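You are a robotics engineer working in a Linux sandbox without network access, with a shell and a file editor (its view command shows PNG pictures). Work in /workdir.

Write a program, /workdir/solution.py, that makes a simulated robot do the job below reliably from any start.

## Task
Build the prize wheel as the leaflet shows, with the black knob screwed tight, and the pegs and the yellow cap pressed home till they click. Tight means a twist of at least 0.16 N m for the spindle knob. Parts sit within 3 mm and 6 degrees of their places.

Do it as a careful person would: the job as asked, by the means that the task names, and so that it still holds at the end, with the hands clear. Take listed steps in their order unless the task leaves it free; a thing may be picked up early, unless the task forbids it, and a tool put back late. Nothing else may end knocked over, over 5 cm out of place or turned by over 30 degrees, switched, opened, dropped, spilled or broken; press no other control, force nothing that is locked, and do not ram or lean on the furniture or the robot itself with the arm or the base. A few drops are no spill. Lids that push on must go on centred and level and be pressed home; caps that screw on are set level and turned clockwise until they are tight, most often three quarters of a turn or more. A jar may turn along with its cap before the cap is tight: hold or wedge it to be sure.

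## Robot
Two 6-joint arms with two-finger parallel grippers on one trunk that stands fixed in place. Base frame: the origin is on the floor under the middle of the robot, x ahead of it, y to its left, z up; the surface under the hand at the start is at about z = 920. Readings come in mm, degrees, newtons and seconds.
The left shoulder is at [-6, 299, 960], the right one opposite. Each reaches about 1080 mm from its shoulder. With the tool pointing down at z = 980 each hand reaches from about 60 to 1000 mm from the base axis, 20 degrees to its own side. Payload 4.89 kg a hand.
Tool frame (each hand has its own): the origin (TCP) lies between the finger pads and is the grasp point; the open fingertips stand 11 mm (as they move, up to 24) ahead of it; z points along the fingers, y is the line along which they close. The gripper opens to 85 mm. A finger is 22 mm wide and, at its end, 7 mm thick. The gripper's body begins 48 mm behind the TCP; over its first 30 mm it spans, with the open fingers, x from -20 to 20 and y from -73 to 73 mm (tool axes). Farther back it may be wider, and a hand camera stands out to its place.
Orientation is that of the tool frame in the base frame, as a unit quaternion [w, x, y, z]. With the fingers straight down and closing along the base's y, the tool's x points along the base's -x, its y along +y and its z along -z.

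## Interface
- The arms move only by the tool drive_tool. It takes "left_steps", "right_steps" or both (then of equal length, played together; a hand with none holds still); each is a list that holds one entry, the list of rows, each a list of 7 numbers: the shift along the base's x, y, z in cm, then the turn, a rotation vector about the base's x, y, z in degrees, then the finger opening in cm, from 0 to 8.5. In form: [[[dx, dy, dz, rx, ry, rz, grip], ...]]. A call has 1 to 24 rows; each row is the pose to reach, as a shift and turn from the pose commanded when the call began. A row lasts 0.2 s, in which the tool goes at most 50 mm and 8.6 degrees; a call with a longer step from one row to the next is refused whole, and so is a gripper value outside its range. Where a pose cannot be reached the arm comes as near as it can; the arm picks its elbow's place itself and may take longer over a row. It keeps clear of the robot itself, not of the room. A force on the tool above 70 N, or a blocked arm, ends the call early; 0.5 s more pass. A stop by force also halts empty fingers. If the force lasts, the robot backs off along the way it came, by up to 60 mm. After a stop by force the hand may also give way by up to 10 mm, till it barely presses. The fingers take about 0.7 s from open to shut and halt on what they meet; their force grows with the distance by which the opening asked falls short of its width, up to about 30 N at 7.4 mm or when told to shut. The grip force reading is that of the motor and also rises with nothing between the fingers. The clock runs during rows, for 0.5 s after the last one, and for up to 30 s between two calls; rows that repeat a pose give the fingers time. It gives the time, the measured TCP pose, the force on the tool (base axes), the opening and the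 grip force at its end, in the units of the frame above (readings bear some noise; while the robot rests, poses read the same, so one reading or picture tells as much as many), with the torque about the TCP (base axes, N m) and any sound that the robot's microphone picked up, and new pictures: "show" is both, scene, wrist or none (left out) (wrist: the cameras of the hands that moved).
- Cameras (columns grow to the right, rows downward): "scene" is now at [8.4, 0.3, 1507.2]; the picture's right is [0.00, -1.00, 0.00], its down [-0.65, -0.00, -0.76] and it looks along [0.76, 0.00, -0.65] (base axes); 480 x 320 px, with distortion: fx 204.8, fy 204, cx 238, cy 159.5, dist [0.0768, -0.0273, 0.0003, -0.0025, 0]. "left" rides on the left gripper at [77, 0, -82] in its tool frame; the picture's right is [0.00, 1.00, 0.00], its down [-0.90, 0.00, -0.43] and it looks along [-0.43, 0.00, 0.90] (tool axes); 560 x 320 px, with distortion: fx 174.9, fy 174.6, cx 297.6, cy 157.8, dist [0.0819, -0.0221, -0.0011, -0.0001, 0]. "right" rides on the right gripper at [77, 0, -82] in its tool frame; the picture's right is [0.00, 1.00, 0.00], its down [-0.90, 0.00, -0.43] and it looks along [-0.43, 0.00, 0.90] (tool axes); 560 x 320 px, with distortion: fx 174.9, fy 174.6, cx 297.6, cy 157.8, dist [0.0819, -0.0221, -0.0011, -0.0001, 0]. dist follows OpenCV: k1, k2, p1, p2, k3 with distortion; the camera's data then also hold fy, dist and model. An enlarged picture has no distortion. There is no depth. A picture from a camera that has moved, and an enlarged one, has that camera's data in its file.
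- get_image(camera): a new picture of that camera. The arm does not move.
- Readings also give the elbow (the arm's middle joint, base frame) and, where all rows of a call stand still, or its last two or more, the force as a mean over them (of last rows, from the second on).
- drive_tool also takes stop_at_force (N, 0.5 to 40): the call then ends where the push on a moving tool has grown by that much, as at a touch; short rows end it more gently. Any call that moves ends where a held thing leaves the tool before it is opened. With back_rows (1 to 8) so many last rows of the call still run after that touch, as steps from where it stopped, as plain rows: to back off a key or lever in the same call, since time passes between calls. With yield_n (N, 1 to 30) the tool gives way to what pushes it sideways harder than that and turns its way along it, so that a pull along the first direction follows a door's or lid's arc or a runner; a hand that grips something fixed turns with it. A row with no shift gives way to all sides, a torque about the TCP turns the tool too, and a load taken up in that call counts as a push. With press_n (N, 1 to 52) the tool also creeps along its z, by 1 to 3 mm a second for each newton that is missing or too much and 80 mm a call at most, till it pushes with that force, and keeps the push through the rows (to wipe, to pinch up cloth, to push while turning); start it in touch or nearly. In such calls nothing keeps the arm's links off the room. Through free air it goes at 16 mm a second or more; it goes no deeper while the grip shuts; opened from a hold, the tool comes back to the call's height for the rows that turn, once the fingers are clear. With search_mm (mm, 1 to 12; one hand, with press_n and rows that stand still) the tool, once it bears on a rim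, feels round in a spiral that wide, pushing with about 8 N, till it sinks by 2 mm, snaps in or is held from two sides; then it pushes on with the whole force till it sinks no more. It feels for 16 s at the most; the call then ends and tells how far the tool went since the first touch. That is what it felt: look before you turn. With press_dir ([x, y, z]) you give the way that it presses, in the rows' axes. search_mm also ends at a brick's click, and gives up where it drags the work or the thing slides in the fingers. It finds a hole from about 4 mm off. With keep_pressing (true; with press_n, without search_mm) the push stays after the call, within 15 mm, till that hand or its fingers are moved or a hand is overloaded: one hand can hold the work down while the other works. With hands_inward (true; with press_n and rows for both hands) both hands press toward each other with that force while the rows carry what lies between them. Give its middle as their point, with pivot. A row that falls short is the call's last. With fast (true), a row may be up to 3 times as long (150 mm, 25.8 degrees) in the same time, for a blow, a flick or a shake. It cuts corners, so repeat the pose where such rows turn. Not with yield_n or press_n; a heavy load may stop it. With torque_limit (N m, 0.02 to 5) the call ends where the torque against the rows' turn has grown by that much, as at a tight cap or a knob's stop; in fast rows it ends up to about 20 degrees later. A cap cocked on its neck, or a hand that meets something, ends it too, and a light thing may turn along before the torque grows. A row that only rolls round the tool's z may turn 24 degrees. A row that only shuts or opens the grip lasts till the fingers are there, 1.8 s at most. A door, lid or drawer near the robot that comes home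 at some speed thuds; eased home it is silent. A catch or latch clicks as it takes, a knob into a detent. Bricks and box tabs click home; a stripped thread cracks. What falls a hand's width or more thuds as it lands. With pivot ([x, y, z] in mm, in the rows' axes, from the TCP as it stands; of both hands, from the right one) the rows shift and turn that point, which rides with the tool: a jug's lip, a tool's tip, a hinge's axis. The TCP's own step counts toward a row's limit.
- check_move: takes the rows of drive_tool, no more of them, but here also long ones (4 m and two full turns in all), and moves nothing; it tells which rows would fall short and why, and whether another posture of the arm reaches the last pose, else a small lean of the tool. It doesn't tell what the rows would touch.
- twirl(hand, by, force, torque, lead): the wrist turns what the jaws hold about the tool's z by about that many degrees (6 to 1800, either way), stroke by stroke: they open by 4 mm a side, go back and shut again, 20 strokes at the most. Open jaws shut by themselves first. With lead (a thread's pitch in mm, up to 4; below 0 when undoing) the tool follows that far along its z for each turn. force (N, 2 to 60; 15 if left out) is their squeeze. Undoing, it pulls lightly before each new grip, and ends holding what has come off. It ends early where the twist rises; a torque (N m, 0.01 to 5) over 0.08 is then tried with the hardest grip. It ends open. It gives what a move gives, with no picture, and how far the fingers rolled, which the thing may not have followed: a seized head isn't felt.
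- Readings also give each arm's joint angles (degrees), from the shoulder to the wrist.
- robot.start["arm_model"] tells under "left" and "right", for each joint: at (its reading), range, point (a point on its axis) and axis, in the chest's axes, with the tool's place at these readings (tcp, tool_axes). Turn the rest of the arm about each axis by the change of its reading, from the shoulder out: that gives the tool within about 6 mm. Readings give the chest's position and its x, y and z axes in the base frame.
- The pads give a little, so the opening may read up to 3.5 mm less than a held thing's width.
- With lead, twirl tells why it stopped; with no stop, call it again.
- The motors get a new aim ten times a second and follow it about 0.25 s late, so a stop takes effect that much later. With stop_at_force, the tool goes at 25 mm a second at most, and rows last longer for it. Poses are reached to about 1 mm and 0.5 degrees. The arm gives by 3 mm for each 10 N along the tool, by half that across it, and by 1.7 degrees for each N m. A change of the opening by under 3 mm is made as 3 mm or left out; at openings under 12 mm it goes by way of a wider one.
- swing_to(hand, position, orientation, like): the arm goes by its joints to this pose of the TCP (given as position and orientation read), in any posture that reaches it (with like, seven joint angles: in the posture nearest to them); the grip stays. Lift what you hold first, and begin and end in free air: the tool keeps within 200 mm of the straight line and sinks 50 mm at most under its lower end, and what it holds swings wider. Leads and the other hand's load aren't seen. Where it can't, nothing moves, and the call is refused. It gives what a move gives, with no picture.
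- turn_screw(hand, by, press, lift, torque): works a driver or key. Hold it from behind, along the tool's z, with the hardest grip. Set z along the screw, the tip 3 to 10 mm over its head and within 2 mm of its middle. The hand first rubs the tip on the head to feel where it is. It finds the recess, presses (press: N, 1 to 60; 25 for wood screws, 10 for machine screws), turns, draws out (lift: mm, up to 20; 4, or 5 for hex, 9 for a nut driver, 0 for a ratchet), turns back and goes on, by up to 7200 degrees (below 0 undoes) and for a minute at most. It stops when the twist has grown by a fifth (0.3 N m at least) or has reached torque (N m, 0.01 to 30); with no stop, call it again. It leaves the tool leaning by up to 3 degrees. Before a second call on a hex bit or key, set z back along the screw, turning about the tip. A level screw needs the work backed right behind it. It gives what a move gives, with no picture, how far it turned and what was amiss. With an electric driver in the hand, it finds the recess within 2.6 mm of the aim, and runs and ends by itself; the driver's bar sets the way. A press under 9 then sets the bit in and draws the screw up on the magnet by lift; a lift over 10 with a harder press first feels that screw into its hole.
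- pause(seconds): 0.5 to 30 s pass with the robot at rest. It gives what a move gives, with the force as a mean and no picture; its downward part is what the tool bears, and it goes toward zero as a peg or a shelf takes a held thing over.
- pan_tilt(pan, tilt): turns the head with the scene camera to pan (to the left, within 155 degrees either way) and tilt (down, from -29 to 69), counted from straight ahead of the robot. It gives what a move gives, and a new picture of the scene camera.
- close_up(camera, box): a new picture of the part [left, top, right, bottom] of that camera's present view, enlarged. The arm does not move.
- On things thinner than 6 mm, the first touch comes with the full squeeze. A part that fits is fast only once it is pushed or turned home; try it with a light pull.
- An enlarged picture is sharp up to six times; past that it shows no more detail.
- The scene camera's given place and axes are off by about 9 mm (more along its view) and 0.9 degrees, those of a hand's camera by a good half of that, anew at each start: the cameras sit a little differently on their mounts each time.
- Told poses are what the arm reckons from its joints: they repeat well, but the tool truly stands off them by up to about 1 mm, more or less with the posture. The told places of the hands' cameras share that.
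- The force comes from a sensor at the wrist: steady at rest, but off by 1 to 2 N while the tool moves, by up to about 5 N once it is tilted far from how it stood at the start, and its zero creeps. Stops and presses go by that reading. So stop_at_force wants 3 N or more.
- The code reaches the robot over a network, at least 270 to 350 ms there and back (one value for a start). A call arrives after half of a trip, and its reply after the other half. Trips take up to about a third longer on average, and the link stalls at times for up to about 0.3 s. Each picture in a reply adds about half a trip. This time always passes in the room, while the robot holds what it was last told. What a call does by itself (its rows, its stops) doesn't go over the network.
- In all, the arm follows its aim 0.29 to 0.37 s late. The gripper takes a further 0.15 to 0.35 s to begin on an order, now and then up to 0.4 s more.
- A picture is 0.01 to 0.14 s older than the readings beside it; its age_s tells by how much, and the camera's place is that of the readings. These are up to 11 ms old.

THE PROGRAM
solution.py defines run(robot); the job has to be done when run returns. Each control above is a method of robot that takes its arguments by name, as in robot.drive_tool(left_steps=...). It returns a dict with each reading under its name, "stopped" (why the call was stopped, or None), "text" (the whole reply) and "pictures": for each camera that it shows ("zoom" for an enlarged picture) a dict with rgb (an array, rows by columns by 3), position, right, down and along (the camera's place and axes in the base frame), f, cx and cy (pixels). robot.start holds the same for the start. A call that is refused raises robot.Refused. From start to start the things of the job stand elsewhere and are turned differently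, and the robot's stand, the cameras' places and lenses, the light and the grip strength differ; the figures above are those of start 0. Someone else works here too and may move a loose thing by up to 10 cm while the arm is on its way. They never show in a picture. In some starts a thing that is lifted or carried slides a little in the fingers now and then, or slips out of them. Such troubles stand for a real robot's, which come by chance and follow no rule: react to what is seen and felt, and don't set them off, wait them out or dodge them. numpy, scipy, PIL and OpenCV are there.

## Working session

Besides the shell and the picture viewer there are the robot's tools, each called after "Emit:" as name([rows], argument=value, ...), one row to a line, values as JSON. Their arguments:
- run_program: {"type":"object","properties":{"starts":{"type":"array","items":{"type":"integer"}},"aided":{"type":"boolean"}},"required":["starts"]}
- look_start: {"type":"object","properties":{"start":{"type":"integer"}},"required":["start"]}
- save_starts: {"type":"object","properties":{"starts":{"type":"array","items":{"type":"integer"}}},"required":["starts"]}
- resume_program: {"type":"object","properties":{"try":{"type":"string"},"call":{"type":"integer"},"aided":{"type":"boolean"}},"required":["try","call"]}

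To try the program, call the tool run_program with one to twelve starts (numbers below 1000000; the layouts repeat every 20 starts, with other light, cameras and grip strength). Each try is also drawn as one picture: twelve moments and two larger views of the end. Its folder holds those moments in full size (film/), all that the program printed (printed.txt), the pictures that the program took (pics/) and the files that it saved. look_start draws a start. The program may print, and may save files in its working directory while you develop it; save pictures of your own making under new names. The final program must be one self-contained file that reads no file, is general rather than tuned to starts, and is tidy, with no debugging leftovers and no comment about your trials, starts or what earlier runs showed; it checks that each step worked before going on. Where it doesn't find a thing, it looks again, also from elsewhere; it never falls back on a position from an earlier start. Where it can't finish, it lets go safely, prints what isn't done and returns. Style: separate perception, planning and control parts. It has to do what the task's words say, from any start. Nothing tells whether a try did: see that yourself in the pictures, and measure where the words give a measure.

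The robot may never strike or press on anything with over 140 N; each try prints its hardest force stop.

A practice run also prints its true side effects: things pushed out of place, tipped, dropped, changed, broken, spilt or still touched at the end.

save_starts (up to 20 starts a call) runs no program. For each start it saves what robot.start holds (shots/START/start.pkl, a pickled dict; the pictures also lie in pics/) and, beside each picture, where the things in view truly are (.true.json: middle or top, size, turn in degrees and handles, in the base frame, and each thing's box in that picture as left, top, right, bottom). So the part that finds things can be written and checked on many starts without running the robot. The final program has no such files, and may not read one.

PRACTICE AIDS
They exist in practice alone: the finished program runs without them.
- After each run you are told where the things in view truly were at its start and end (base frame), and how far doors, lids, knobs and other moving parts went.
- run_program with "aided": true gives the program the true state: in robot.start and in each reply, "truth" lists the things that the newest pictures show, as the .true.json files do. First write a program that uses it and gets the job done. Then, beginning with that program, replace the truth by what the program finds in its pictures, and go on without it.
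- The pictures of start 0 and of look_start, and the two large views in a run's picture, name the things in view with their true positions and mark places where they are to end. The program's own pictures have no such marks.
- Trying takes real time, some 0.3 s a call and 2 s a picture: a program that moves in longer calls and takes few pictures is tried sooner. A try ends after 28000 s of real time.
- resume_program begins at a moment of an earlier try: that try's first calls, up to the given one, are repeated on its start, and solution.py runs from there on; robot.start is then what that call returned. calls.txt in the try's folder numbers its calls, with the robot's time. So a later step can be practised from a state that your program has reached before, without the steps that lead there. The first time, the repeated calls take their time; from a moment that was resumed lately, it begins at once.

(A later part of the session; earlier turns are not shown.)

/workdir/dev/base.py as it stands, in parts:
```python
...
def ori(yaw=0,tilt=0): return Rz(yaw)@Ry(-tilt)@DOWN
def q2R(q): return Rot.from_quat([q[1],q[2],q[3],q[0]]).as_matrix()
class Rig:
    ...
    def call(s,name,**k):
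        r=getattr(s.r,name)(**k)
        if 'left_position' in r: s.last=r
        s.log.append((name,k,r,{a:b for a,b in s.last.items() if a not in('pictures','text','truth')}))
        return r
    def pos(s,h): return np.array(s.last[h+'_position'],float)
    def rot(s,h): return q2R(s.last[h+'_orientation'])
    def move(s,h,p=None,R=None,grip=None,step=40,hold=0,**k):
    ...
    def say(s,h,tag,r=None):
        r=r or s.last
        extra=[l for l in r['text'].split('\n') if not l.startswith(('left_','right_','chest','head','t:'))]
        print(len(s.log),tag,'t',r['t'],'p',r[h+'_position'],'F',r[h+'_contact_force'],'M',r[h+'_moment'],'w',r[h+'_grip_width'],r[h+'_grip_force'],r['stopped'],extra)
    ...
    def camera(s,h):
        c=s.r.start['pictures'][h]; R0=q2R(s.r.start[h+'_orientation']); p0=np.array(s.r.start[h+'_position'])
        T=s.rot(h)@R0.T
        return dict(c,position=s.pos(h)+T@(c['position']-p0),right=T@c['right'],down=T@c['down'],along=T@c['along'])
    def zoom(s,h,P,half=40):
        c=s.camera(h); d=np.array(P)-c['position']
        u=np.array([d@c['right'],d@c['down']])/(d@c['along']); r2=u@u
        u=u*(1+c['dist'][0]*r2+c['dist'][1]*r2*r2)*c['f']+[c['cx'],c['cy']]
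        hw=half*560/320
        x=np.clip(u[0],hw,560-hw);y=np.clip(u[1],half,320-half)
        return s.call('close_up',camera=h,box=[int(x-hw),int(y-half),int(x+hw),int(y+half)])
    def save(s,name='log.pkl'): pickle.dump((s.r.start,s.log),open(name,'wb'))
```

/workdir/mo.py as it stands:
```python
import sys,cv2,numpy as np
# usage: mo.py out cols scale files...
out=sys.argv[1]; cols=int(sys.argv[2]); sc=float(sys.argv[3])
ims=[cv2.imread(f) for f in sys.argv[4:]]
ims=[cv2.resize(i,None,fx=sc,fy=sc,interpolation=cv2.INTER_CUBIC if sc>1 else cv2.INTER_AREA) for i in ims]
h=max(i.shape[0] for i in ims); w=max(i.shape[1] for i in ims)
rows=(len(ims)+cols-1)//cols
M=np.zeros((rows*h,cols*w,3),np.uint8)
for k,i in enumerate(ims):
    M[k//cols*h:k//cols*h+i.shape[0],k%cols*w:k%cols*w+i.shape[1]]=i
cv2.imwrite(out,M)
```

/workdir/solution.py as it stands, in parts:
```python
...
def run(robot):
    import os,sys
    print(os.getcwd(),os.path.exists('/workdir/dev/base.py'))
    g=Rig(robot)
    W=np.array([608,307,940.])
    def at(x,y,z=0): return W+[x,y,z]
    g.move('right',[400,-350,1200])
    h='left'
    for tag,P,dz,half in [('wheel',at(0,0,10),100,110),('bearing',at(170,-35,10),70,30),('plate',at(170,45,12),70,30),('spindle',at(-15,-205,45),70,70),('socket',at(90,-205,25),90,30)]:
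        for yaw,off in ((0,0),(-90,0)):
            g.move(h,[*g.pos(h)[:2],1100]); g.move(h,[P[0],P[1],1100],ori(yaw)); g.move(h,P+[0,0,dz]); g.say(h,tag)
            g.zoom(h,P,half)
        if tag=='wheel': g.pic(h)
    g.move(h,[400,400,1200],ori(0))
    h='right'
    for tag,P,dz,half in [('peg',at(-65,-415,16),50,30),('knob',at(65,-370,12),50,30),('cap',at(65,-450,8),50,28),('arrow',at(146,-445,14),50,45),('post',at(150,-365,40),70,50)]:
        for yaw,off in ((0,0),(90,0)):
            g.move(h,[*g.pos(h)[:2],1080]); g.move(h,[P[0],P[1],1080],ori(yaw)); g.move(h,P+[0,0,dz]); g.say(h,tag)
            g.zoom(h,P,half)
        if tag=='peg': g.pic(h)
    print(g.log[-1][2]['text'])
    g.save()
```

View /workdir/a.png

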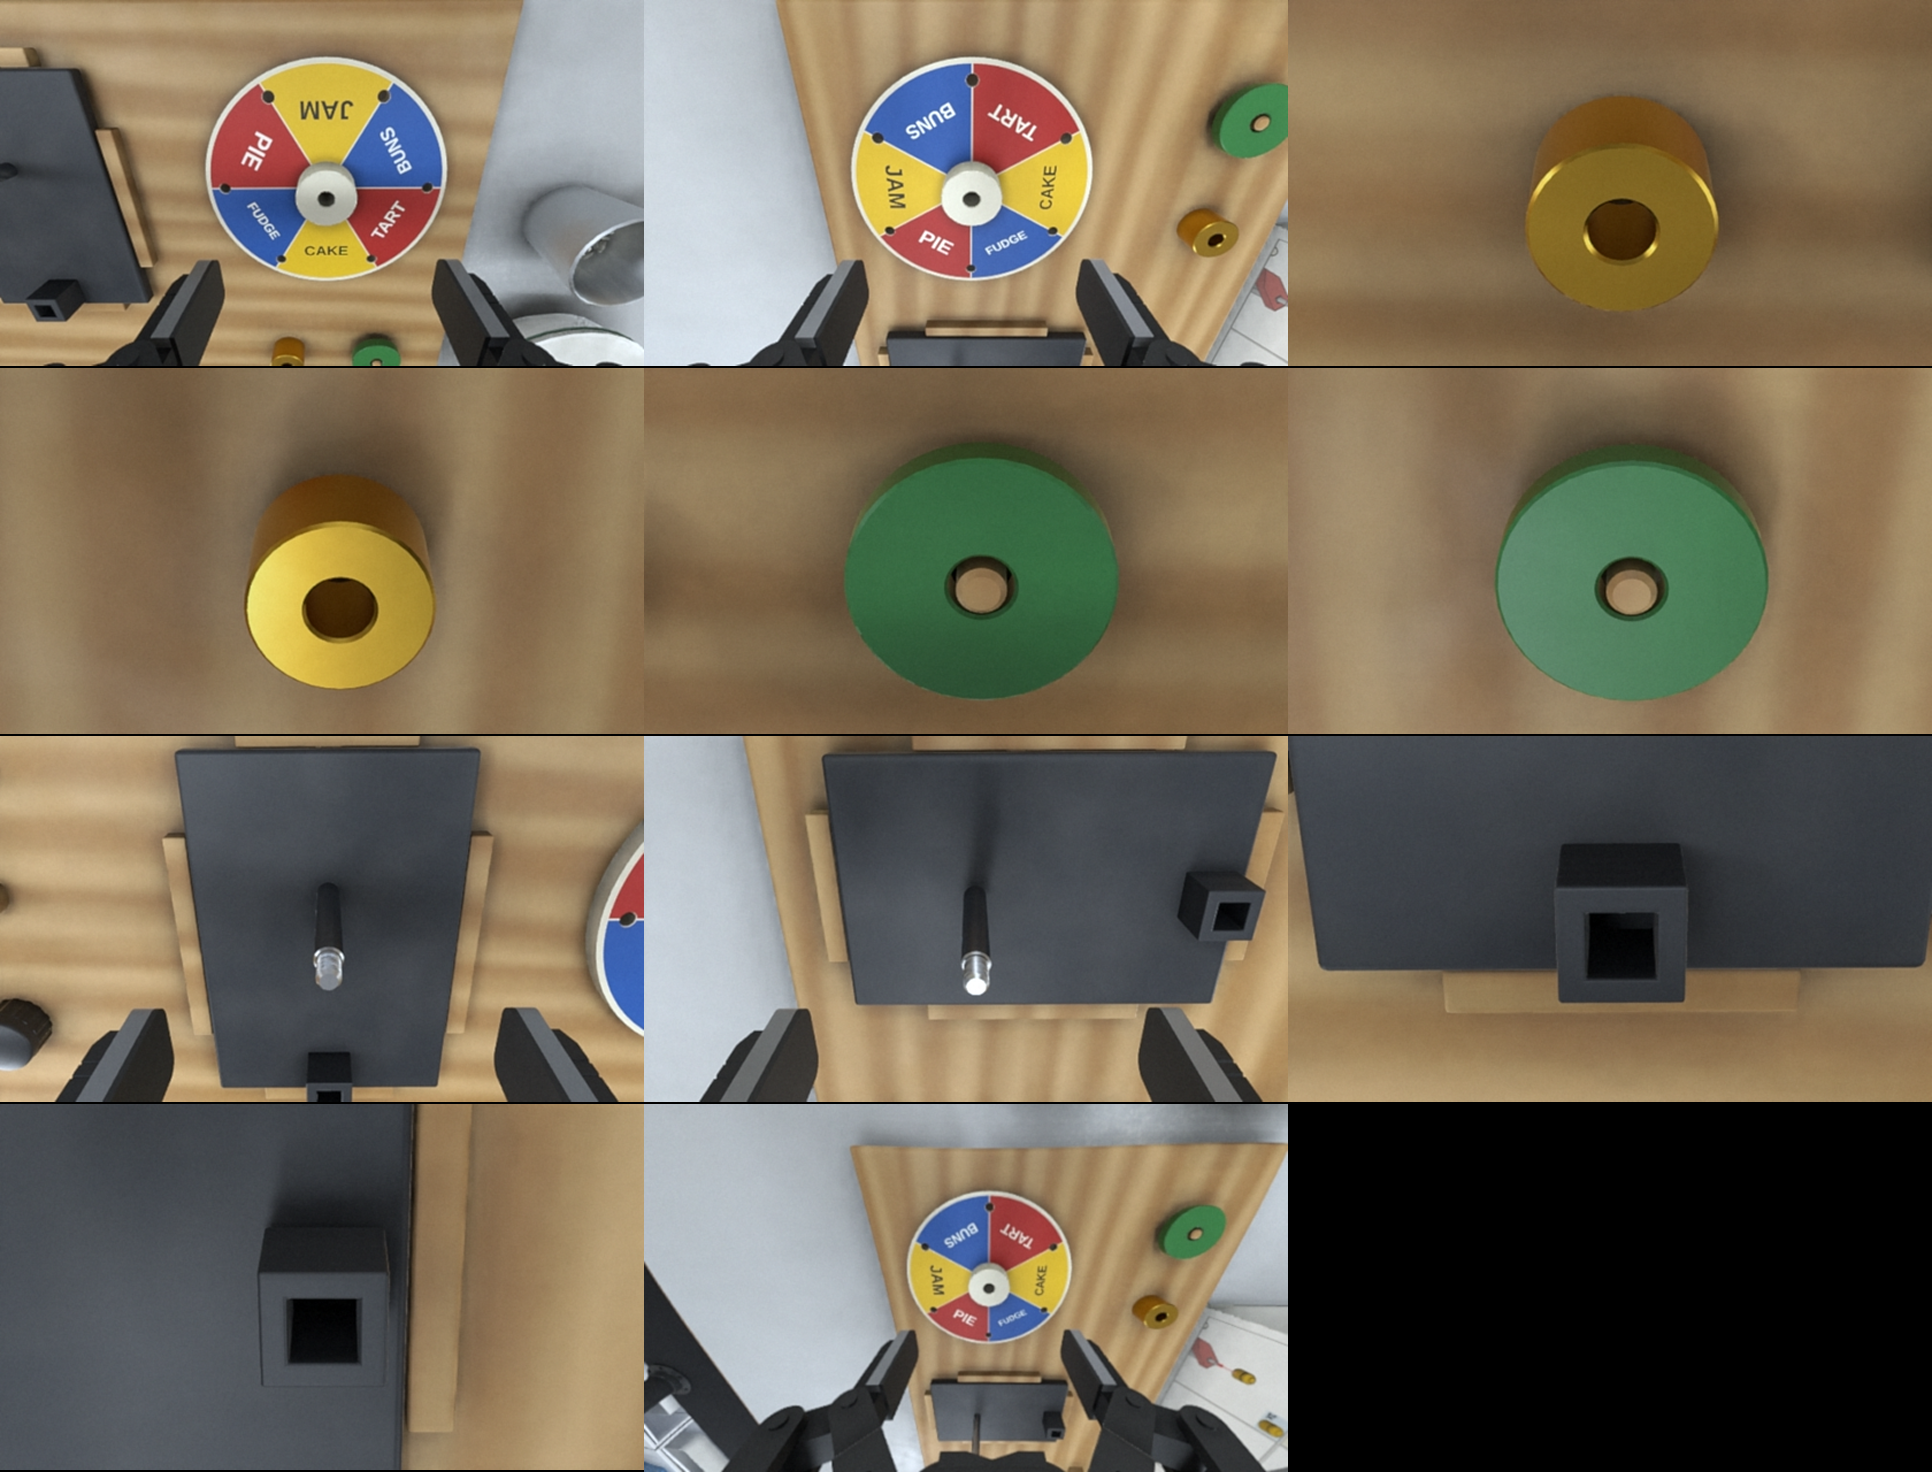

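View /workdir/b.png

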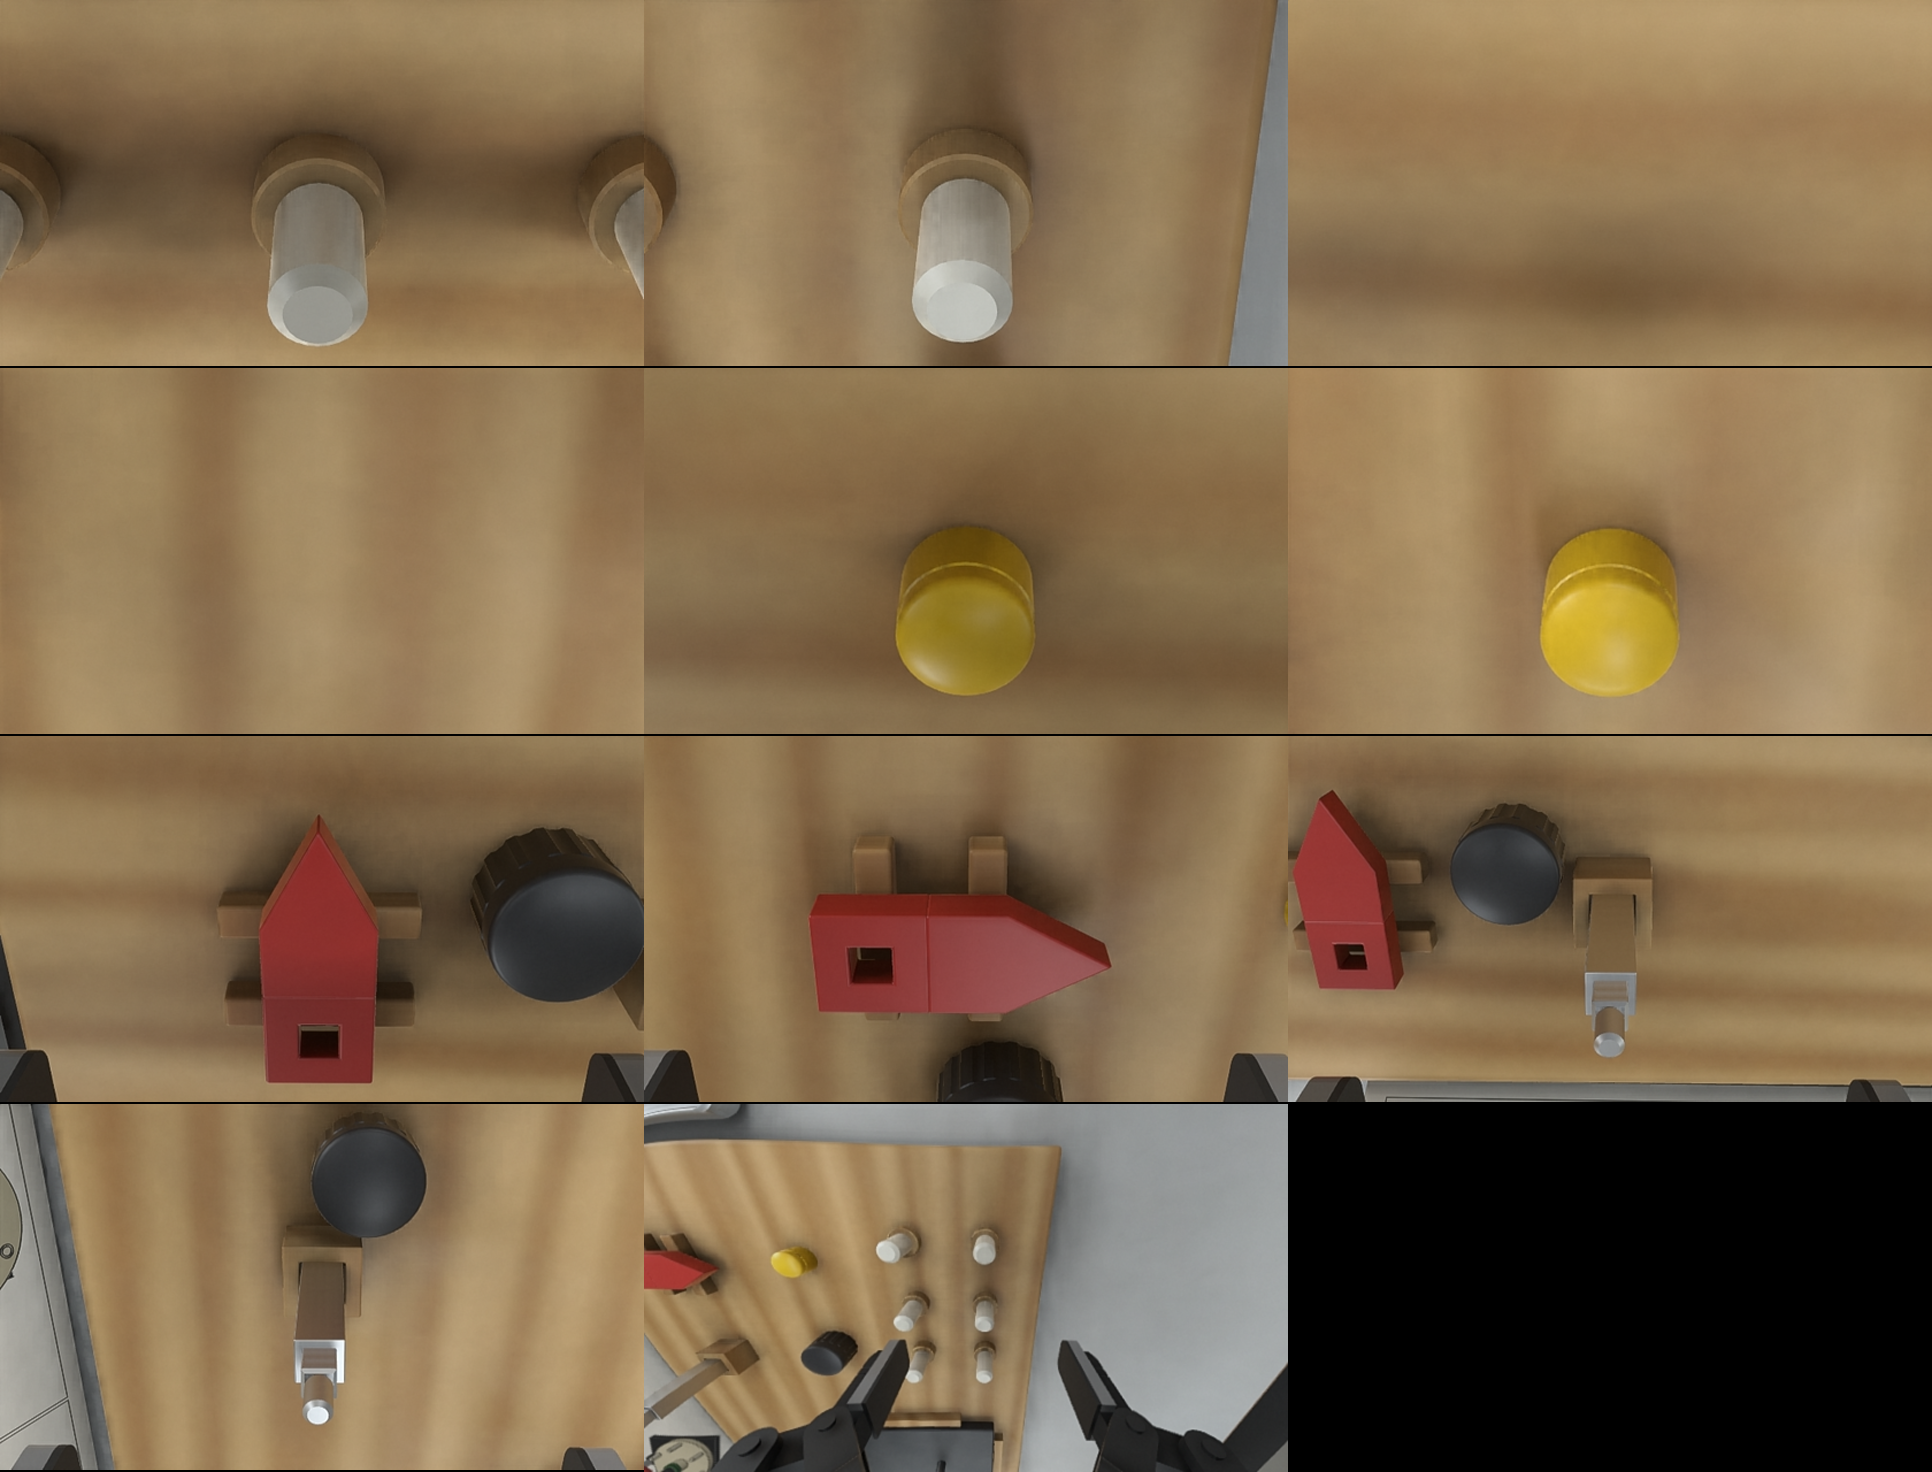

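```bash
cd /workdir; cat > dev/vis0.py <<'E'
import numpy as np, cv2, pickle,sys
from scipy.spatial.transform import Rotation as Rot
from scipy.optimize import least_squares
class V:
    def __init__(s,p,corr=np.zeros(6)):
        s.rgb=p['rgb']; s.p=p; s.set(corr)
    def set(s,corr):
        p=s.p
        R=np.array([p['right'],p['down'],p['along']]).T
        u,_,vt=np.linalg.svd(R); R=u@vt
        s.R=R@Rot.from_rotvec(corr[3:],degrees=True).as_matrix(); s.c=np.array(p['position'])+R@corr[:3]
    def proj(s,P):
        d=(np.asarray(P,float)-s.c)@s.R; u=d[...,:2]/d[...,2:]
        p=s.p
        if 'dist' in p:
            k1,k2,p1,p2,k3=p['dist']; x,y=u[...,0],u[...,1]; r2=x*x+y*y; g=1+k1*r2+k2*r2*r2
            u=np.stack([x*g+2*p1*x*y+p2*(r2+2*x*x),y*g+p1*(r2+2*y*y)+2*p2*x*y],-1)
        return u*[p['f'],p.get('fy',p['f'])]+[p['cx'],p['cy']]
    def rect(s,c,half,res,z=None):
        g=np.arange(-half,half+1e-6,res); X,Y=np.meshgrid(g,g,indexing='ij')
        P=np.stack([c[0]-X,c[1]-Y,np.full_like(X,c[2])],-1)
        uv=s.proj(P).astype(np.float32)
        return cv2.remap(s.rgb,uv[...,0],uv[...,1],cv2.INTER_CUBIC)
def load(run):
    st,log=pickle.load(open(run+'/log.pkl','rb'))
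    out=[]
    for i,(n,k,r,last) in enumerate(log):
        for c,p in r.get('pictures',{}).items(): out.append(dict(p,call=i+1,cam=k.get('camera',c),state=last,truth=r.get('truth')))
    return st,log,out
E
cat > dev/m1.py <<'E'
from vis0 import *
st,log,pics=load('/workdir/runs/005_start3')
print([(i,p['cam'],p['call'],round(p['f'])) for i,p in enumerate(pics)])
print({k:v for k,v in pics[0].items() if k not in('rgb','state','truth')}); print(log[4][2].keys(),log[4][2]['text'])
obs=[]
for p in pics[:3]:
    v=V(p); im=v.rgb.astype(float).max(2)
    n,lab,stt,cen=cv2.connectedComponentsWithStats((im<85).astype(np.uint8))
    for k in range(6):
        a=np.radians(30+60*k); u=v.proj([608+70*np.cos(a),307+70*np.sin(a),950])
        j=np.argmin(np.linalg.norm(cen-u,axis=1)); obs.append((v,k,cen[j])); 
    u=v.proj([608,307,968]); j=np.argmin(np.linalg.norm(cen-u,axis=1)); obs.append((v,6,cen[j]))
def res(x):
    r=[]
    for v,k,u in obs:
        v.set(x[:6]); a=np.radians(30+60*k)
        P=[608+x[6]*np.cos(a),307+x[6]*np.sin(a),x[7]] if k<6 else [608,307,968]
        r+=list(v.proj(P)-u)
    return np.array(r+list(x[:3]/20))
s=least_squares(res,[0]*6+[70,950]); print(s.x.round(2),s.fun.round(1))
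E
cd dev; python3 m1.py
```

```text
[(0, 'left', 5, 260), (1, 'left', 9, 260), (2, 'left', 10, 175), (3, 'left', 14, 928), (4, 'left', 18, 928), (5, 'left', 22, 928), (6, 'left', 26, 928), (7, 'left', 30, 402), (8, 'left', 34, 402), (9, 'left', 38, 930), (10, 'left', 42, 930), (11, 'right', 47, 928), (12, 'right', 51, 930), (13, 'right', 52, 175), (14, 'right', 56, 928), (15, 'right', 60, 928), (16, 'right', 64, 995), (17, 'right', 68, 995), (18, 'right', 72, 621), (19, 'right', 76, 621), (20, 'right', 80, 559), (21, 'right', 84, 559)]
{'position': array([ 531.2,  307.3, 1130. ]), 'right': array([6.e-04, 1.e+00, 1.e-04]), 'down': array([ 9.024e-01, -6.000e-04,  4.308e-01]), 'along': array([ 4.309e-01, -2.000e-04, -9.024e-01]), 'f': 259.6, 'cx': 281.2, 'cy': 169.5, 'age_s': 0.098, 'call': 5, 'cam': 'left'}
dict_keys(['stopped', 'text', '1.48 times; it has an f, cx and cy of its own', 'truth', 'pictures']) 1.48 times; it has an f, cx and cy of its own
[-1.1900e+00 -2.4700e+00 -6.9400e+00 -3.0000e-02 -2.8000e-01  1.4000e-01
  6.8330e+01  9.5052e+02] [ 0.4 -0.5  0.7 -0.4  0.7 -0.8  0.4 -0.9  0.3 -0.7  0.3 -0.4  0.5 -0.5
 -0.7  0.5 -0.4  0.5 -0.5  0.2 -0.2  0.2 -0.1  0.4 -0.6  0.5 -0.4  0.3
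 -0.2  0.2 -0.1  0.5  0.1  0.6 -0.   0.4  0.1  0.1 -0.1 -0.  -0.1  0.3
 -0.1 -0.1 -0.3]
```

```bash
cd /workdir/dev; cat > m2.py <<'E'
from vis0 import *
st,log,pics=load('/workdir/runs/005_start3')
corr=np.array([-1.19,-2.47,-6.94,-.03,-.28,.14])
def grid(v,c,half,res,step=10):
    im=v.rect(c,half,res); im=np.clip(255*(im/255.)**.6,0,255).astype(np.uint8).copy()
    for t in np.arange(-half//step*step,half+1,step):
        k=int(round((t+half)/res)); im[k:k+1,::3]=(0,255,255); im[::3,k:k+1]=(0,255,255)
    return cv2.resize(im,(600,600))
ims=[]
for i in (7,8):
    ims.append(grid(V(pics[i],corr),[622,102,950],100,1/3.))
for i in (9,10):
    ims.append(grid(V(pics[i],corr),[700,102,972],20,1/15.,5))
for i in (7,8):
    ims.append(grid(V(pics[i],corr),[593,102,1021],20,1/15.,5))
M=np.vstack([np.hstack(ims[0::2]),np.hstack(ims[1::2])])
cv2.imwrite('../a.png',M[...,::-1])
# pixel convention check
a=V(pics[1],corr).rect([608,307,950],85,.25).astype(np.float32).mean(2); b=V(pics[2],corr).rect([608,307,950],85,.25).astype(np.float32).mean(2)
print(cv2.phaseCorrelate(a,b))
E
python3 m2.py
```

```text
((-0.1595605574949559, 0.20656210710689038), 0.6183273355460461)
```

View /workdir/a.png

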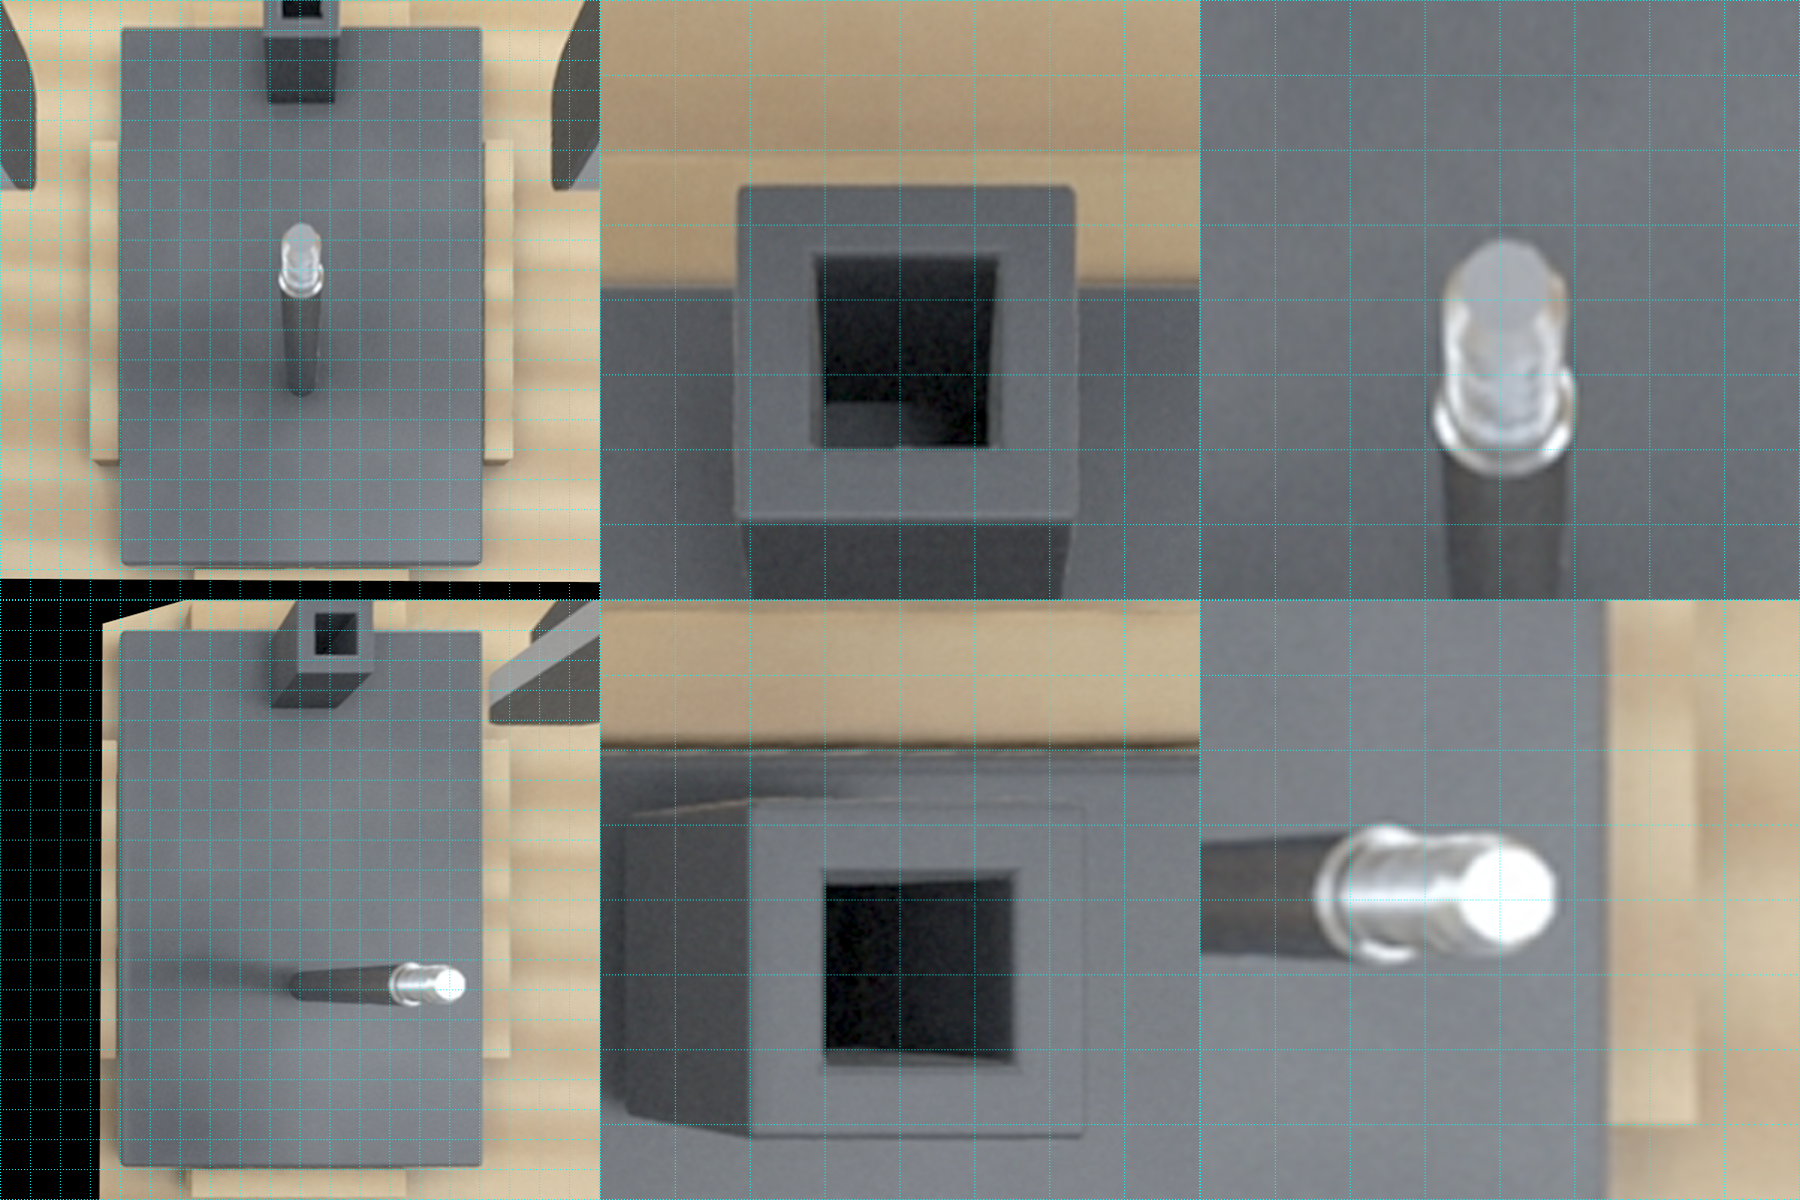

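```bash
cd /workdir; cat > dev/aid.py <<'E'
def tip(w): return 24.0-(57.15-np.sqrt(57.15**2-(w/2-5)**2))*13/14
def tr(r,*names):
    return [(t['name'].split()[-1],t['centre'],t['yaw'],t['tilt'],t['foot_top_z'],{k:v for k,v in t.items() if k not in('name','centre','yaw','tilt','foot_top_z','size','box')}) for t in r.get('truth',[]) if any(n in t['name'] for n in names)]
def look(g,h,name):
    r=g.call('get_image',camera=h); t=tr(r,name); print('   truth',t); return t
def pick(g,h,name,xy,tipz,w,yaw=0,up=1085,openw=None):
    g.move(h,[*g.pos(h)[:2],up]); g.move(h,[xy[0],xy[1],up],ori(yaw),grip=openw or w+20)
    g.move(h,[xy[0],xy[1],tipz+tip(w)+35])
    t=look(g,h,name); c=min(t,key=lambda a:np.linalg.norm(np.array(a[1][:2])-xy))[1]
    g.move(h,[c[0],c[1],tipz+tip(w)+35])
    g.move(h,[c[0],c[1],tipz+tip(w)],stop_at_force=8); g.say(h,'down')
    g.move(h,grip=0); g.say(h,'shut')
    g.move(h,g.pos(h)+[0,0,20],step=10); g.say(h,'lift')
    g.move(h,[c[0],c[1],up]); g.say(h,'up'); g.zoom(h,g.pos(h)-[0,0,20],55 if w<100 else 100); print('   truth',tr(g.log[-1][2],name))
def over(g,h,name,p,R=None):
    g.move(h,[p[0],p[1],g.pos(h)[2]],R); g.move(h,p); g.move(h,p); g.say(h,'over'); g.zoom(h,g.pos(h)-[0,0,20],55); print('   truth',tr(g.log[-1][2],name))
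E
cat > dev/e2.py <<'E'
def run(robot):
    g=Rig(robot)
    W=np.array([608,307.]); S=W+[-15,-205]
    g.move('right',[400,-350,1200])
    h='left'
    for name,xy,tipz,w,bot,seat in [('bearing',W+[170,-35],947,30,940,950),('painted',W,952,38,940,970),('hub plate',W+[170,45],949,44,948,998)]:
        print('==',name)
        pick(g,h,name,xy,tipz,w)
        off=tipz+tip(w)-bot
        over(g,h,name,[*S,1025+off])
        g.move(h,[*S,seat+off-3],stop_at_force=6); g.say(h,'insert')
        if g.pos(h)[2]>seat+off+2:
            r=g.move(h,hold=2,press_n=8,search_mm=4); g.say(h,'search')
        g.move(h,grip=w+16); g.say(h,'open'); g.move(h,[*S,1085]); look(g,h,name)
    g.move(h,[400,400,1200])
    h='right'; name='knob'
    pick(g,h,name,W+[65,-370],946,32)
    off=946+tip(32)-940
    over(g,h,name,[*S,1025+off])
    g.move(h,[*S,1000+off],stop_at_force=5); g.say(h,'insert'); look(g,h,name)
    g.save()
E
cat dev/base.py dev/aid.py dev/e2.py > solution.py
```

```text
(no output)
```

Emit:
run_program(starts=[3], aided=true)

```text
start 3: the program ran to its end; ended at 118 s after 74 calls; force stops 0; side effects: wheel knob is still touched; picture: runs/006_start3/film.png
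truly, at the start (base frame, mm): brass bearing middle [778.0, 272.0, 950.0], turned -90.0 degrees; painted wheel middle [608.0, 307.0, 954.0], turned -90.0 degrees; hub plate middle [778.0, 352.0, 952.0], turned -90.0 degrees; pointer post middle [758.0, -58.0, 980.0], turned -90.0 degrees; pointer arrow middle [754.0, -138.0, 953.0], turned -90.0 degrees; wheel peg middle [543.0, -58.0, 956.0], turned -90.0 degrees; wheel peg middle [543.0, -108.0, 956.0], turned -90.0 degrees; wheel peg middle [543.0, -158.0, 956.0], turned -90.0 degrees; wheel peg middle [598.0, -58.0, 956.0], turned -90.0 degrees; wheel peg middle [598.0, -108.0, 956.0], turned -90.0 degrees; wheel peg middle [598.0, -158.0, 956.0], turned -90.0 degrees; spindle knob middle [673.0, -63.0, 951.0], turned -90.0 degrees; pointer cap middle [673.0, -143.0, 948.0], turned -90.0 degrees; wheel plinth middle [622.0, 102.0, 980.0], turned -90.0 degrees; prize wheel board middle [668.0, 102.0, 939.0], turned -90.0 degrees; measuring cup middle [639.0, 530.0, 950.0], turned 110.0 degrees
truly, at the end (base frame, mm): painted wheel middle [593.0, 102.0, 986.0], turned -90.0 degrees; hub plate middle [593.0, 102.0, 1004.0], turned -90.0 degrees; pointer post middle [758.0, -58.0, 980.0], turned -90.0 degrees; pointer arrow middle [754.0, -138.0, 953.0], turned -90.0 degrees; wheel peg middle [543.0, -58.0, 956.0], turned -90.0 degrees; wheel peg middle [543.0, -108.0, 956.0], turned -90.0 degrees; wheel peg middle [543.0, -158.0, 956.0], turned -90.0 degrees; wheel peg middle [598.0, -58.0, 956.0], turned -90.0 degrees; wheel peg middle [598.0, -108.0, 956.0], turned -90.0 degrees; wheel peg middle [598.0, -158.0, 956.0], turned -90.0 degrees; spindle knob middle [593.0, 102.0, 1028.0], turned -90.0 degrees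; pointer cap middle [673.0, -143.0, 948.0], turned -90.0 degrees; wheel plinth middle [622.0, 102.0, 980.0], turned -90.0 degrees; prize wheel board middle [668.0, 102.0, 939.0], turned -90.0 degrees; prize wheel leaflet middle [946.0, 53.0, 1053.0], turned -90.0 degrees; measuring cup middle [639.0, 530.0, 950.0], turned 110.0 degrees
w 1 (left hand): the force on the tool changed by as much as was asked; the commanded pose now lies on the row's line, as far along as the tool got"]
54 search t 88.0 p [593.0, 100.8, 1022.6] F [-0.3, 0.1, 1.4] M [-0.01, -0.09, 0.02] w 44.0 29.5 stopped in row 3 (left hand): it sank and bears again, or is held from two sides; the commanded pose is now the measured one ["left joints allow a turn about the tool's z of: [190.0, -150.0]", 'the left tool went since the first touch: [0.1, -1.2, -9.1]', 'stopped in row 3 (left hand): it sank and bears again, or is held from two sides; the commanded pose is now the measured one']
55 open t 89.6 p [592.9, 100.8, 1022.6] F [-0.7, 0.2, 0.4] M [-0.03, -0.11, 0.01] w 60.0 0.0 None ["left joints allow a turn about the tool's z of: [190.0, -150.0]"]
   truth [('plate', [593.0, 102.0, 1004.0], -90.0, 0, [1000.0, 1008.0], {})]
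   truth [('knob', [673.0, -63.0, 951.0], -90.0, 0, [940.0, 963.0], {})]
64 down t 106.0 p [672.5, -63.2, 969.9] F [-0.1, -0.2, 1.2] M [0.05, -0.03, 0.0] w 52.0 0.1 None ["right joints allow a turn about the tool's z of: [150.0, -190.0]"]
65 shut t 108.3 p [672.5, -63.2, 970.0] F [-0.4, -0.2, 1.4] M [0.06, -0.1, 0.0] w 32.0 30.0 None ["right joints allow a turn about the tool's z of: [150.0, -190.0]"]
66 lift t 109.6 p [672.5, -62.9, 989.6] F [-0.4, -0.3, -0.8] M [0.04, -0.1, -0.02] w 32.0 29.7 None ["right joints allow a turn about the tool's z of: [150.0, -190.0]"]
67 up t 111.2 p [673.3, -62.9, 1085.1] F [-0.7, 0.0, -0.7] M [0.0, -0.12, -0.01] w 32.0 29.8 None ["right joints allow a turn about the tool's z of: [150.0, -190.0]"]
   truth [('knob', [674.0, -63.0, 1067.0], -90.0, 0, [1055.0, 1078.0], {})]
71 over t 115.8 p [593.0, 102.0, 1053.1] F [0.0, 0.1, 0.1] M [-0.01, -0.02, -0.01] w 32.0 29.3 None ["right joints allow a turn about the tool's z of: [140.0, -210.0]"]
   truth [('knob', [593.0, 102.0, 1035.0], -90.0, 0, [1023.0, 1046.0], {})]
73 insert t 117.9 p [592.5, 101.7, 1046.4] F [0.1, 0.2, 1.4] M [0.0, 0.01, 0.01] w 32.0 29.7 stopped in row 1 (right hand): the force on the tool changed by as much as was asked; the commanded pose now lies on the row's line, as far along as the tool got ["right joints allow a turn about the tool's z of: [140.0, -210.0]", "stopped in row 1 (right hand): the force on the tool changed by as much as was asked; the commanded pose now lies on the row's line, as far along as the tool got"]
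   truth [('knob', [593.0, 102.0, 1028.0], -90.0, 0, [1017.0, 1040.0], {})]
```

```bash
cd /workdir; cat runs/006_start3/printed.txt | sed 's/\["[a-z]* joints allow[^"]*"\]//'
```

```text
== bearing
   truth [('bearing', [778.0, 272.0, 950.0], -90.0, 0, [940.0, 960.0], {})]
7 down t 11.6 p [777.3, 272.1, 970.7] F [-0.7, -0.2, 1.4] M [0.03, -0.1, 0.01] w 50.4 0.2 None 
8 shut t 13.8 p [777.2, 272.0, 970.6] F [-0.6, -0.2, 1.2] M [0.04, -0.08, 0.01] w 30.0 29.7 None 
9 lift t 15.2 p [777.2, 271.9, 990.4] F [-0.9, -0.3, -1.1] M [0.04, -0.12, 0.0] w 30.0 29.0 None 
10 up t 16.7 p [778.2, 272.2, 1084.9] F [-0.3, 0.4, -1.2] M [-0.05, -0.04, 0.0] w 30.0 29.7 None 
   truth [('bearing', [779.0, 273.0, 1065.0], -90.0, 0, [1055.0, 1075.0], {})]
14 over t 21.9 p [593.1, 102.0, 1055.4] F [0.3, -0.2, -0.5] M [0.02, 0.05, 0.01] w 30.0 29.8 None 
   truth [('bearing', [594.0, 103.0, 1035.0], -90.0, 0, [1025.0, 1045.0], {})]
16 insert t 24.4 p [592.8, 102.0, 1039.4] F [0.0, 0.0, 1.3] M [0.02, -0.06, 0.02] w 30.0 29.3 stopped in row 1 (left hand): the force on the tool changed by as much as was asked; the commanded pose now lies on the row's line, as far along as the tool got ["left joints allow a turn about the tool's z of: [190.0, -150.0]", "stopped in row 1 (left hand): the force on the tool changed by as much as was asked; the commanded pose now lies on the row's line, as far along as the tool got"]
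17 search t 32.0 p [592.5, 101.2, 982.6] F [-1.0, 0.5, 1.1] M [-0.02, -0.05, 0.02] w 30.0 29.2 stopped in row 3 (left hand): it sank and bears again, or is held from two sides; the commanded pose is now the measured one ["left joints allow a turn about the tool's z of: [190.0, -150.0]", 'the left tool went since the first touch: [-0.6, -0.9, -57.0]', 'stopped in row 3 (left hand): it sank and bears again, or is held from two sides; the commanded pose is now the measured one']
18 open t 33.7 p [592.5, 101.2, 982.6] F [-0.5, 0.3, 0.9] M [-0.05, -0.07, 0.02] w 46.4 0.0 None 
   truth [('bearing', [593.0, 102.0, 962.0], -90.0, 0, [952.0, 972.0], {})]
== painted
   truth [('wheel', [608.0, 307.0, 954.0], -90.0, 0, [940.0, 968.0], {})]
26 down t 44.3 p [608.0, 306.6, 974.5] F [0.1, 0.0, 0.8] M [0.01, 0.0, 0.02] w 58.4 0.0 None 
27 shut t 46.5 p [608.0, 306.6, 974.7] F [0.1, 0.0, 1.3] M [0.1, -0.02, 0.02] w 38.0 30.2 None 
28 lift t 47.9 p [608.2, 306.6, 994.4] F [-0.2, -0.3, -1.4] M [0.03, -0.03, 0.0] w 38.0 30.0 None 
29 up t 49.4 p [607.5, 306.7, 1085.6] F [-0.3, -0.3, -1.0] M [0.05, -0.04, -0.01] w 38.0 30.0 None 
   truth [('wheel', [607.0, 307.0, 1065.0], -90.0, 0, [1051.0, 1079.0], {})]
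33 over t 54.5 p [593.1, 101.4, 1059.2] F [-0.5, 0.5, -0.7] M [-0.09, -0.06, 0.01] w 38.0 30.1 None 
   truth [('wheel', [593.0, 102.0, 1039.0], -90.0, 0, [1025.0, 1053.0], {})]
35 insert t 58.5 p [592.9, 101.7, 1006.2] F [-0.3, -0.4, 1.4] M [-0.01, -0.05, 0.01] w 38.0 30.0 stopped in row 2 (left hand): the force on the tool changed by as much as was asked; the commanded pose now lies on the row's line, as far along as the tool got ["left joints allow a turn about the tool's z of: [190.0, -150.0]", "stopped in row 2 (left hand): the force on the tool changed by as much as was asked; the commanded pose now lies on the row's line, as far along as the tool got"]
36 open t 60.0 p [592.9, 101.6, 1006.2] F [-0.3, 0.0, 0.7] M [-0.01, -0.03, 0.02] w 54.4 0.0 None 
   truth [('wheel', [593.0, 102.0, 986.0], -90.0, 0, [972.0, 1000.0], {})]
== hub plate
   truth [('plate', [778.0, 352.0, 952.0], -90.0, 0, [948.0, 956.0], {})]
44 down t 70.9 p [778.9, 351.8, 970.5] F [0.1, 0.1, 1.3] M [-0.02, 0.01, 0.0] w 64.4 0.0 None 
45 shut t 73.1 p [778.8, 351.8, 970.5] F [0.1, 0.1, 1.3] M [-0.02, 0.03, 0.01] w 44.0 29.8 None 
46 lift t 74.5 p [778.4, 351.8, 990.5] F [-0.9, 0.1, -0.1] M [-0.02, -0.13, -0.01] w 44.0 29.4 None 
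47 up t 76.0 p [778.2, 351.8, 1084.3] F [-0.3, 0.4, -0.5] M [-0.05, -0.04, 0.0] w 44.0 29.2 None 
   truth [('plate', [777.0, 353.0, 1066.0], -90.0, 0, [1062.0, 1070.0], {})]
51 over t 81.4 p [593.8, 102.4, 1047.1] F [-0.9, 0.1, 0.6] M [-0.02, -0.12, 0.01] w 44.0 30.6 None 
   truth [('plate', [594.0, 103.0, 1029.0], -90.0, 0, [1024.0, 1033.0], {})]
53 insert t 83.9 p [593.1, 102.2, 1031.6] F [-0.2, 0.2, 1.3] M [-0.06, -0.02, 0.0] w 44.0 29.6 stopped in row 1 (left hand): the force on the tool changed by as much as was asked; the commanded pose now lies on the row's line, as far along as the tool got ["left joints allow a turn about the tool's z of: [190.0, -150.0]", "stopped in row 1 (left hand): the force on the tool changed by as much as was asked; the commanded pose now lies on the row's line, as far along as the tool got"]
54 search t 88.0 p [593.0, 100.8, 1022.6] F [-0.3, 0.1, 1.4] M [-0.01, -0.09, 0.02] w 44.0 29.5 stopped in row 3 (left hand): it sank and bears again, or is held from two sides; the commanded pose is now the measured one ["left joints allow a turn about the tool's z of: [190.0, -150.0]", 'the left tool went since the first touch: [0.1, -1.2, -9.1]', 'stopped in row 3 (left hand): it sank and bears again, or is held from two sides; the commanded pose is now the measured one']
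55 open t 89.6 p [592.9, 100.8, 1022.6] F [-0.7, 0.2, 0.4] M [-0.03, -0.11, 0.01] w 60.0 0.0 None 
   truth [('plate', [593.0, 102.0, 1004.0], -90.0, 0, [1000.0, 1008.0], {})]
   truth [('knob', [673.0, -63.0, 951.0], -90.0, 0, [940.0, 963.0], {})]
64 down t 106.0 p [672.5, -63.2, 969.9] F [-0.1, -0.2, 1.2] M [0.05, -0.03, 0.0] w 52.0 0.1 None 
65 shut t 108.3 p [672.5, -63.2, 970.0] F [-0.4, -0.2, 1.4] M [0.06, -0.1, 0.0] w 32.0 30.0 None 
66 lift t 109.6 p [672.5, -62.9, 989.6] F [-0.4, -0.3, -0.8] M [0.04, -0.1, -0.02] w 32.0 29.7 None 
67 up t 111.2 p [673.3, -62.9, 1085.1] F [-0.7, 0.0, -0.7] M [0.0, -0.12, -0.01] w 32.0 29.8 None 
   truth [('knob', [674.0, -63.0, 1067.0], -90.0, 0, [1055.0, 1078.0], {})]
71 over t 115.8 p [593.0, 102.0, 1053.1] F [0.0, 0.1, 0.1] M [-0.01, -0.02, -0.01] w 32.0 29.3 None 
   truth [('knob', [593.0, 102.0, 1035.0], -90.0, 0, [1023.0, 1046.0], {})]
73 insert t 117.9 p [592.5, 101.7, 1046.4] F [0.1, 0.2, 1.4] M [0.0, 0.01, 0.01] w 32.0 29.7 stopped in row 1 (right hand): the force on the tool changed by as much as was asked; the commanded pose now lies on the row's line, as far along as the tool got ["right joints allow a turn about the tool's z of: [140.0, -210.0]", "stopped in row 1 (right hand): the force on the tool changed by as much as was asked; the commanded pose now lies on the row's line, as far along as the tool got"]
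   truth [('knob', [593.0, 102.0, 1028.0], -90.0, 0, [1017.0, 1040.0], {})]
```

```bash
cd /workdir; sed -i 's/if not l.startswith((.left_.,.right_.,.chest.,.head.,.t:.))\]/if not l.startswith(("left_","right_","chest","head","t:","left joints","right joints","stopped"))]/; s/r\[.stopped.\],extra/(r["stopped"] or "")[:110],extra/' dev/base.py; cd runs/006_start3/pics;  python3 /workdir/mo.py /workdir/a.png 3 1.0 $(ls *_zoom.png) $(ls *_right.png | tail -1); cd /workdir
cat > dev/e3.py <<'E'
def run(robot):
    g=Rig(robot); h='right'; g.grip[h]=0
    W=np.array([608,307.]); S=W+[-15,-205]
    for i in range(3):
        r=g.call('twirl',hand=h,by=720,force=20,torque=0.25,lead=2.0); g.say(h,'twirl'); print(r['text'][-300:]); look(g,h,'')
        if r['stopped']: break
    g.move(h,grip=50); g.move(h,[*S,1090]); 
    g.zoom(h,[*S,982],100)
    g.save()
E
python3 - <<'E'
import re
s=open('/workdir/dev/base.py').read()
s=s.replace("c=s.r.start['pictures'][h]; R0=q2R(s.r.start[h+'_orientation']); p0=np.array(s.r.start[h+'_position'])\n        T=s.rot(h)@R0.T\n        return dict(c,position=s.pos(h)+T@(c['position']-p0),right=T@c['right'],down=T@c['down'],along=T@c['along'])",
"T=s.rot(h)\n        return dict(f=174.9,cx=297.6,cy=157.8,dist=[.0819,-.0221],position=s.pos(h)+T@[77,0,-81],right=T@[0,1,0],down=T@[-.903,0,-.43],along=T@[-.43,0,.903])")
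open('/workdir/dev/base.py','w').write(s)
E
cat dev/base.py dev/aid.py dev/e3.py > solution.py
```

```text
(no output)
```

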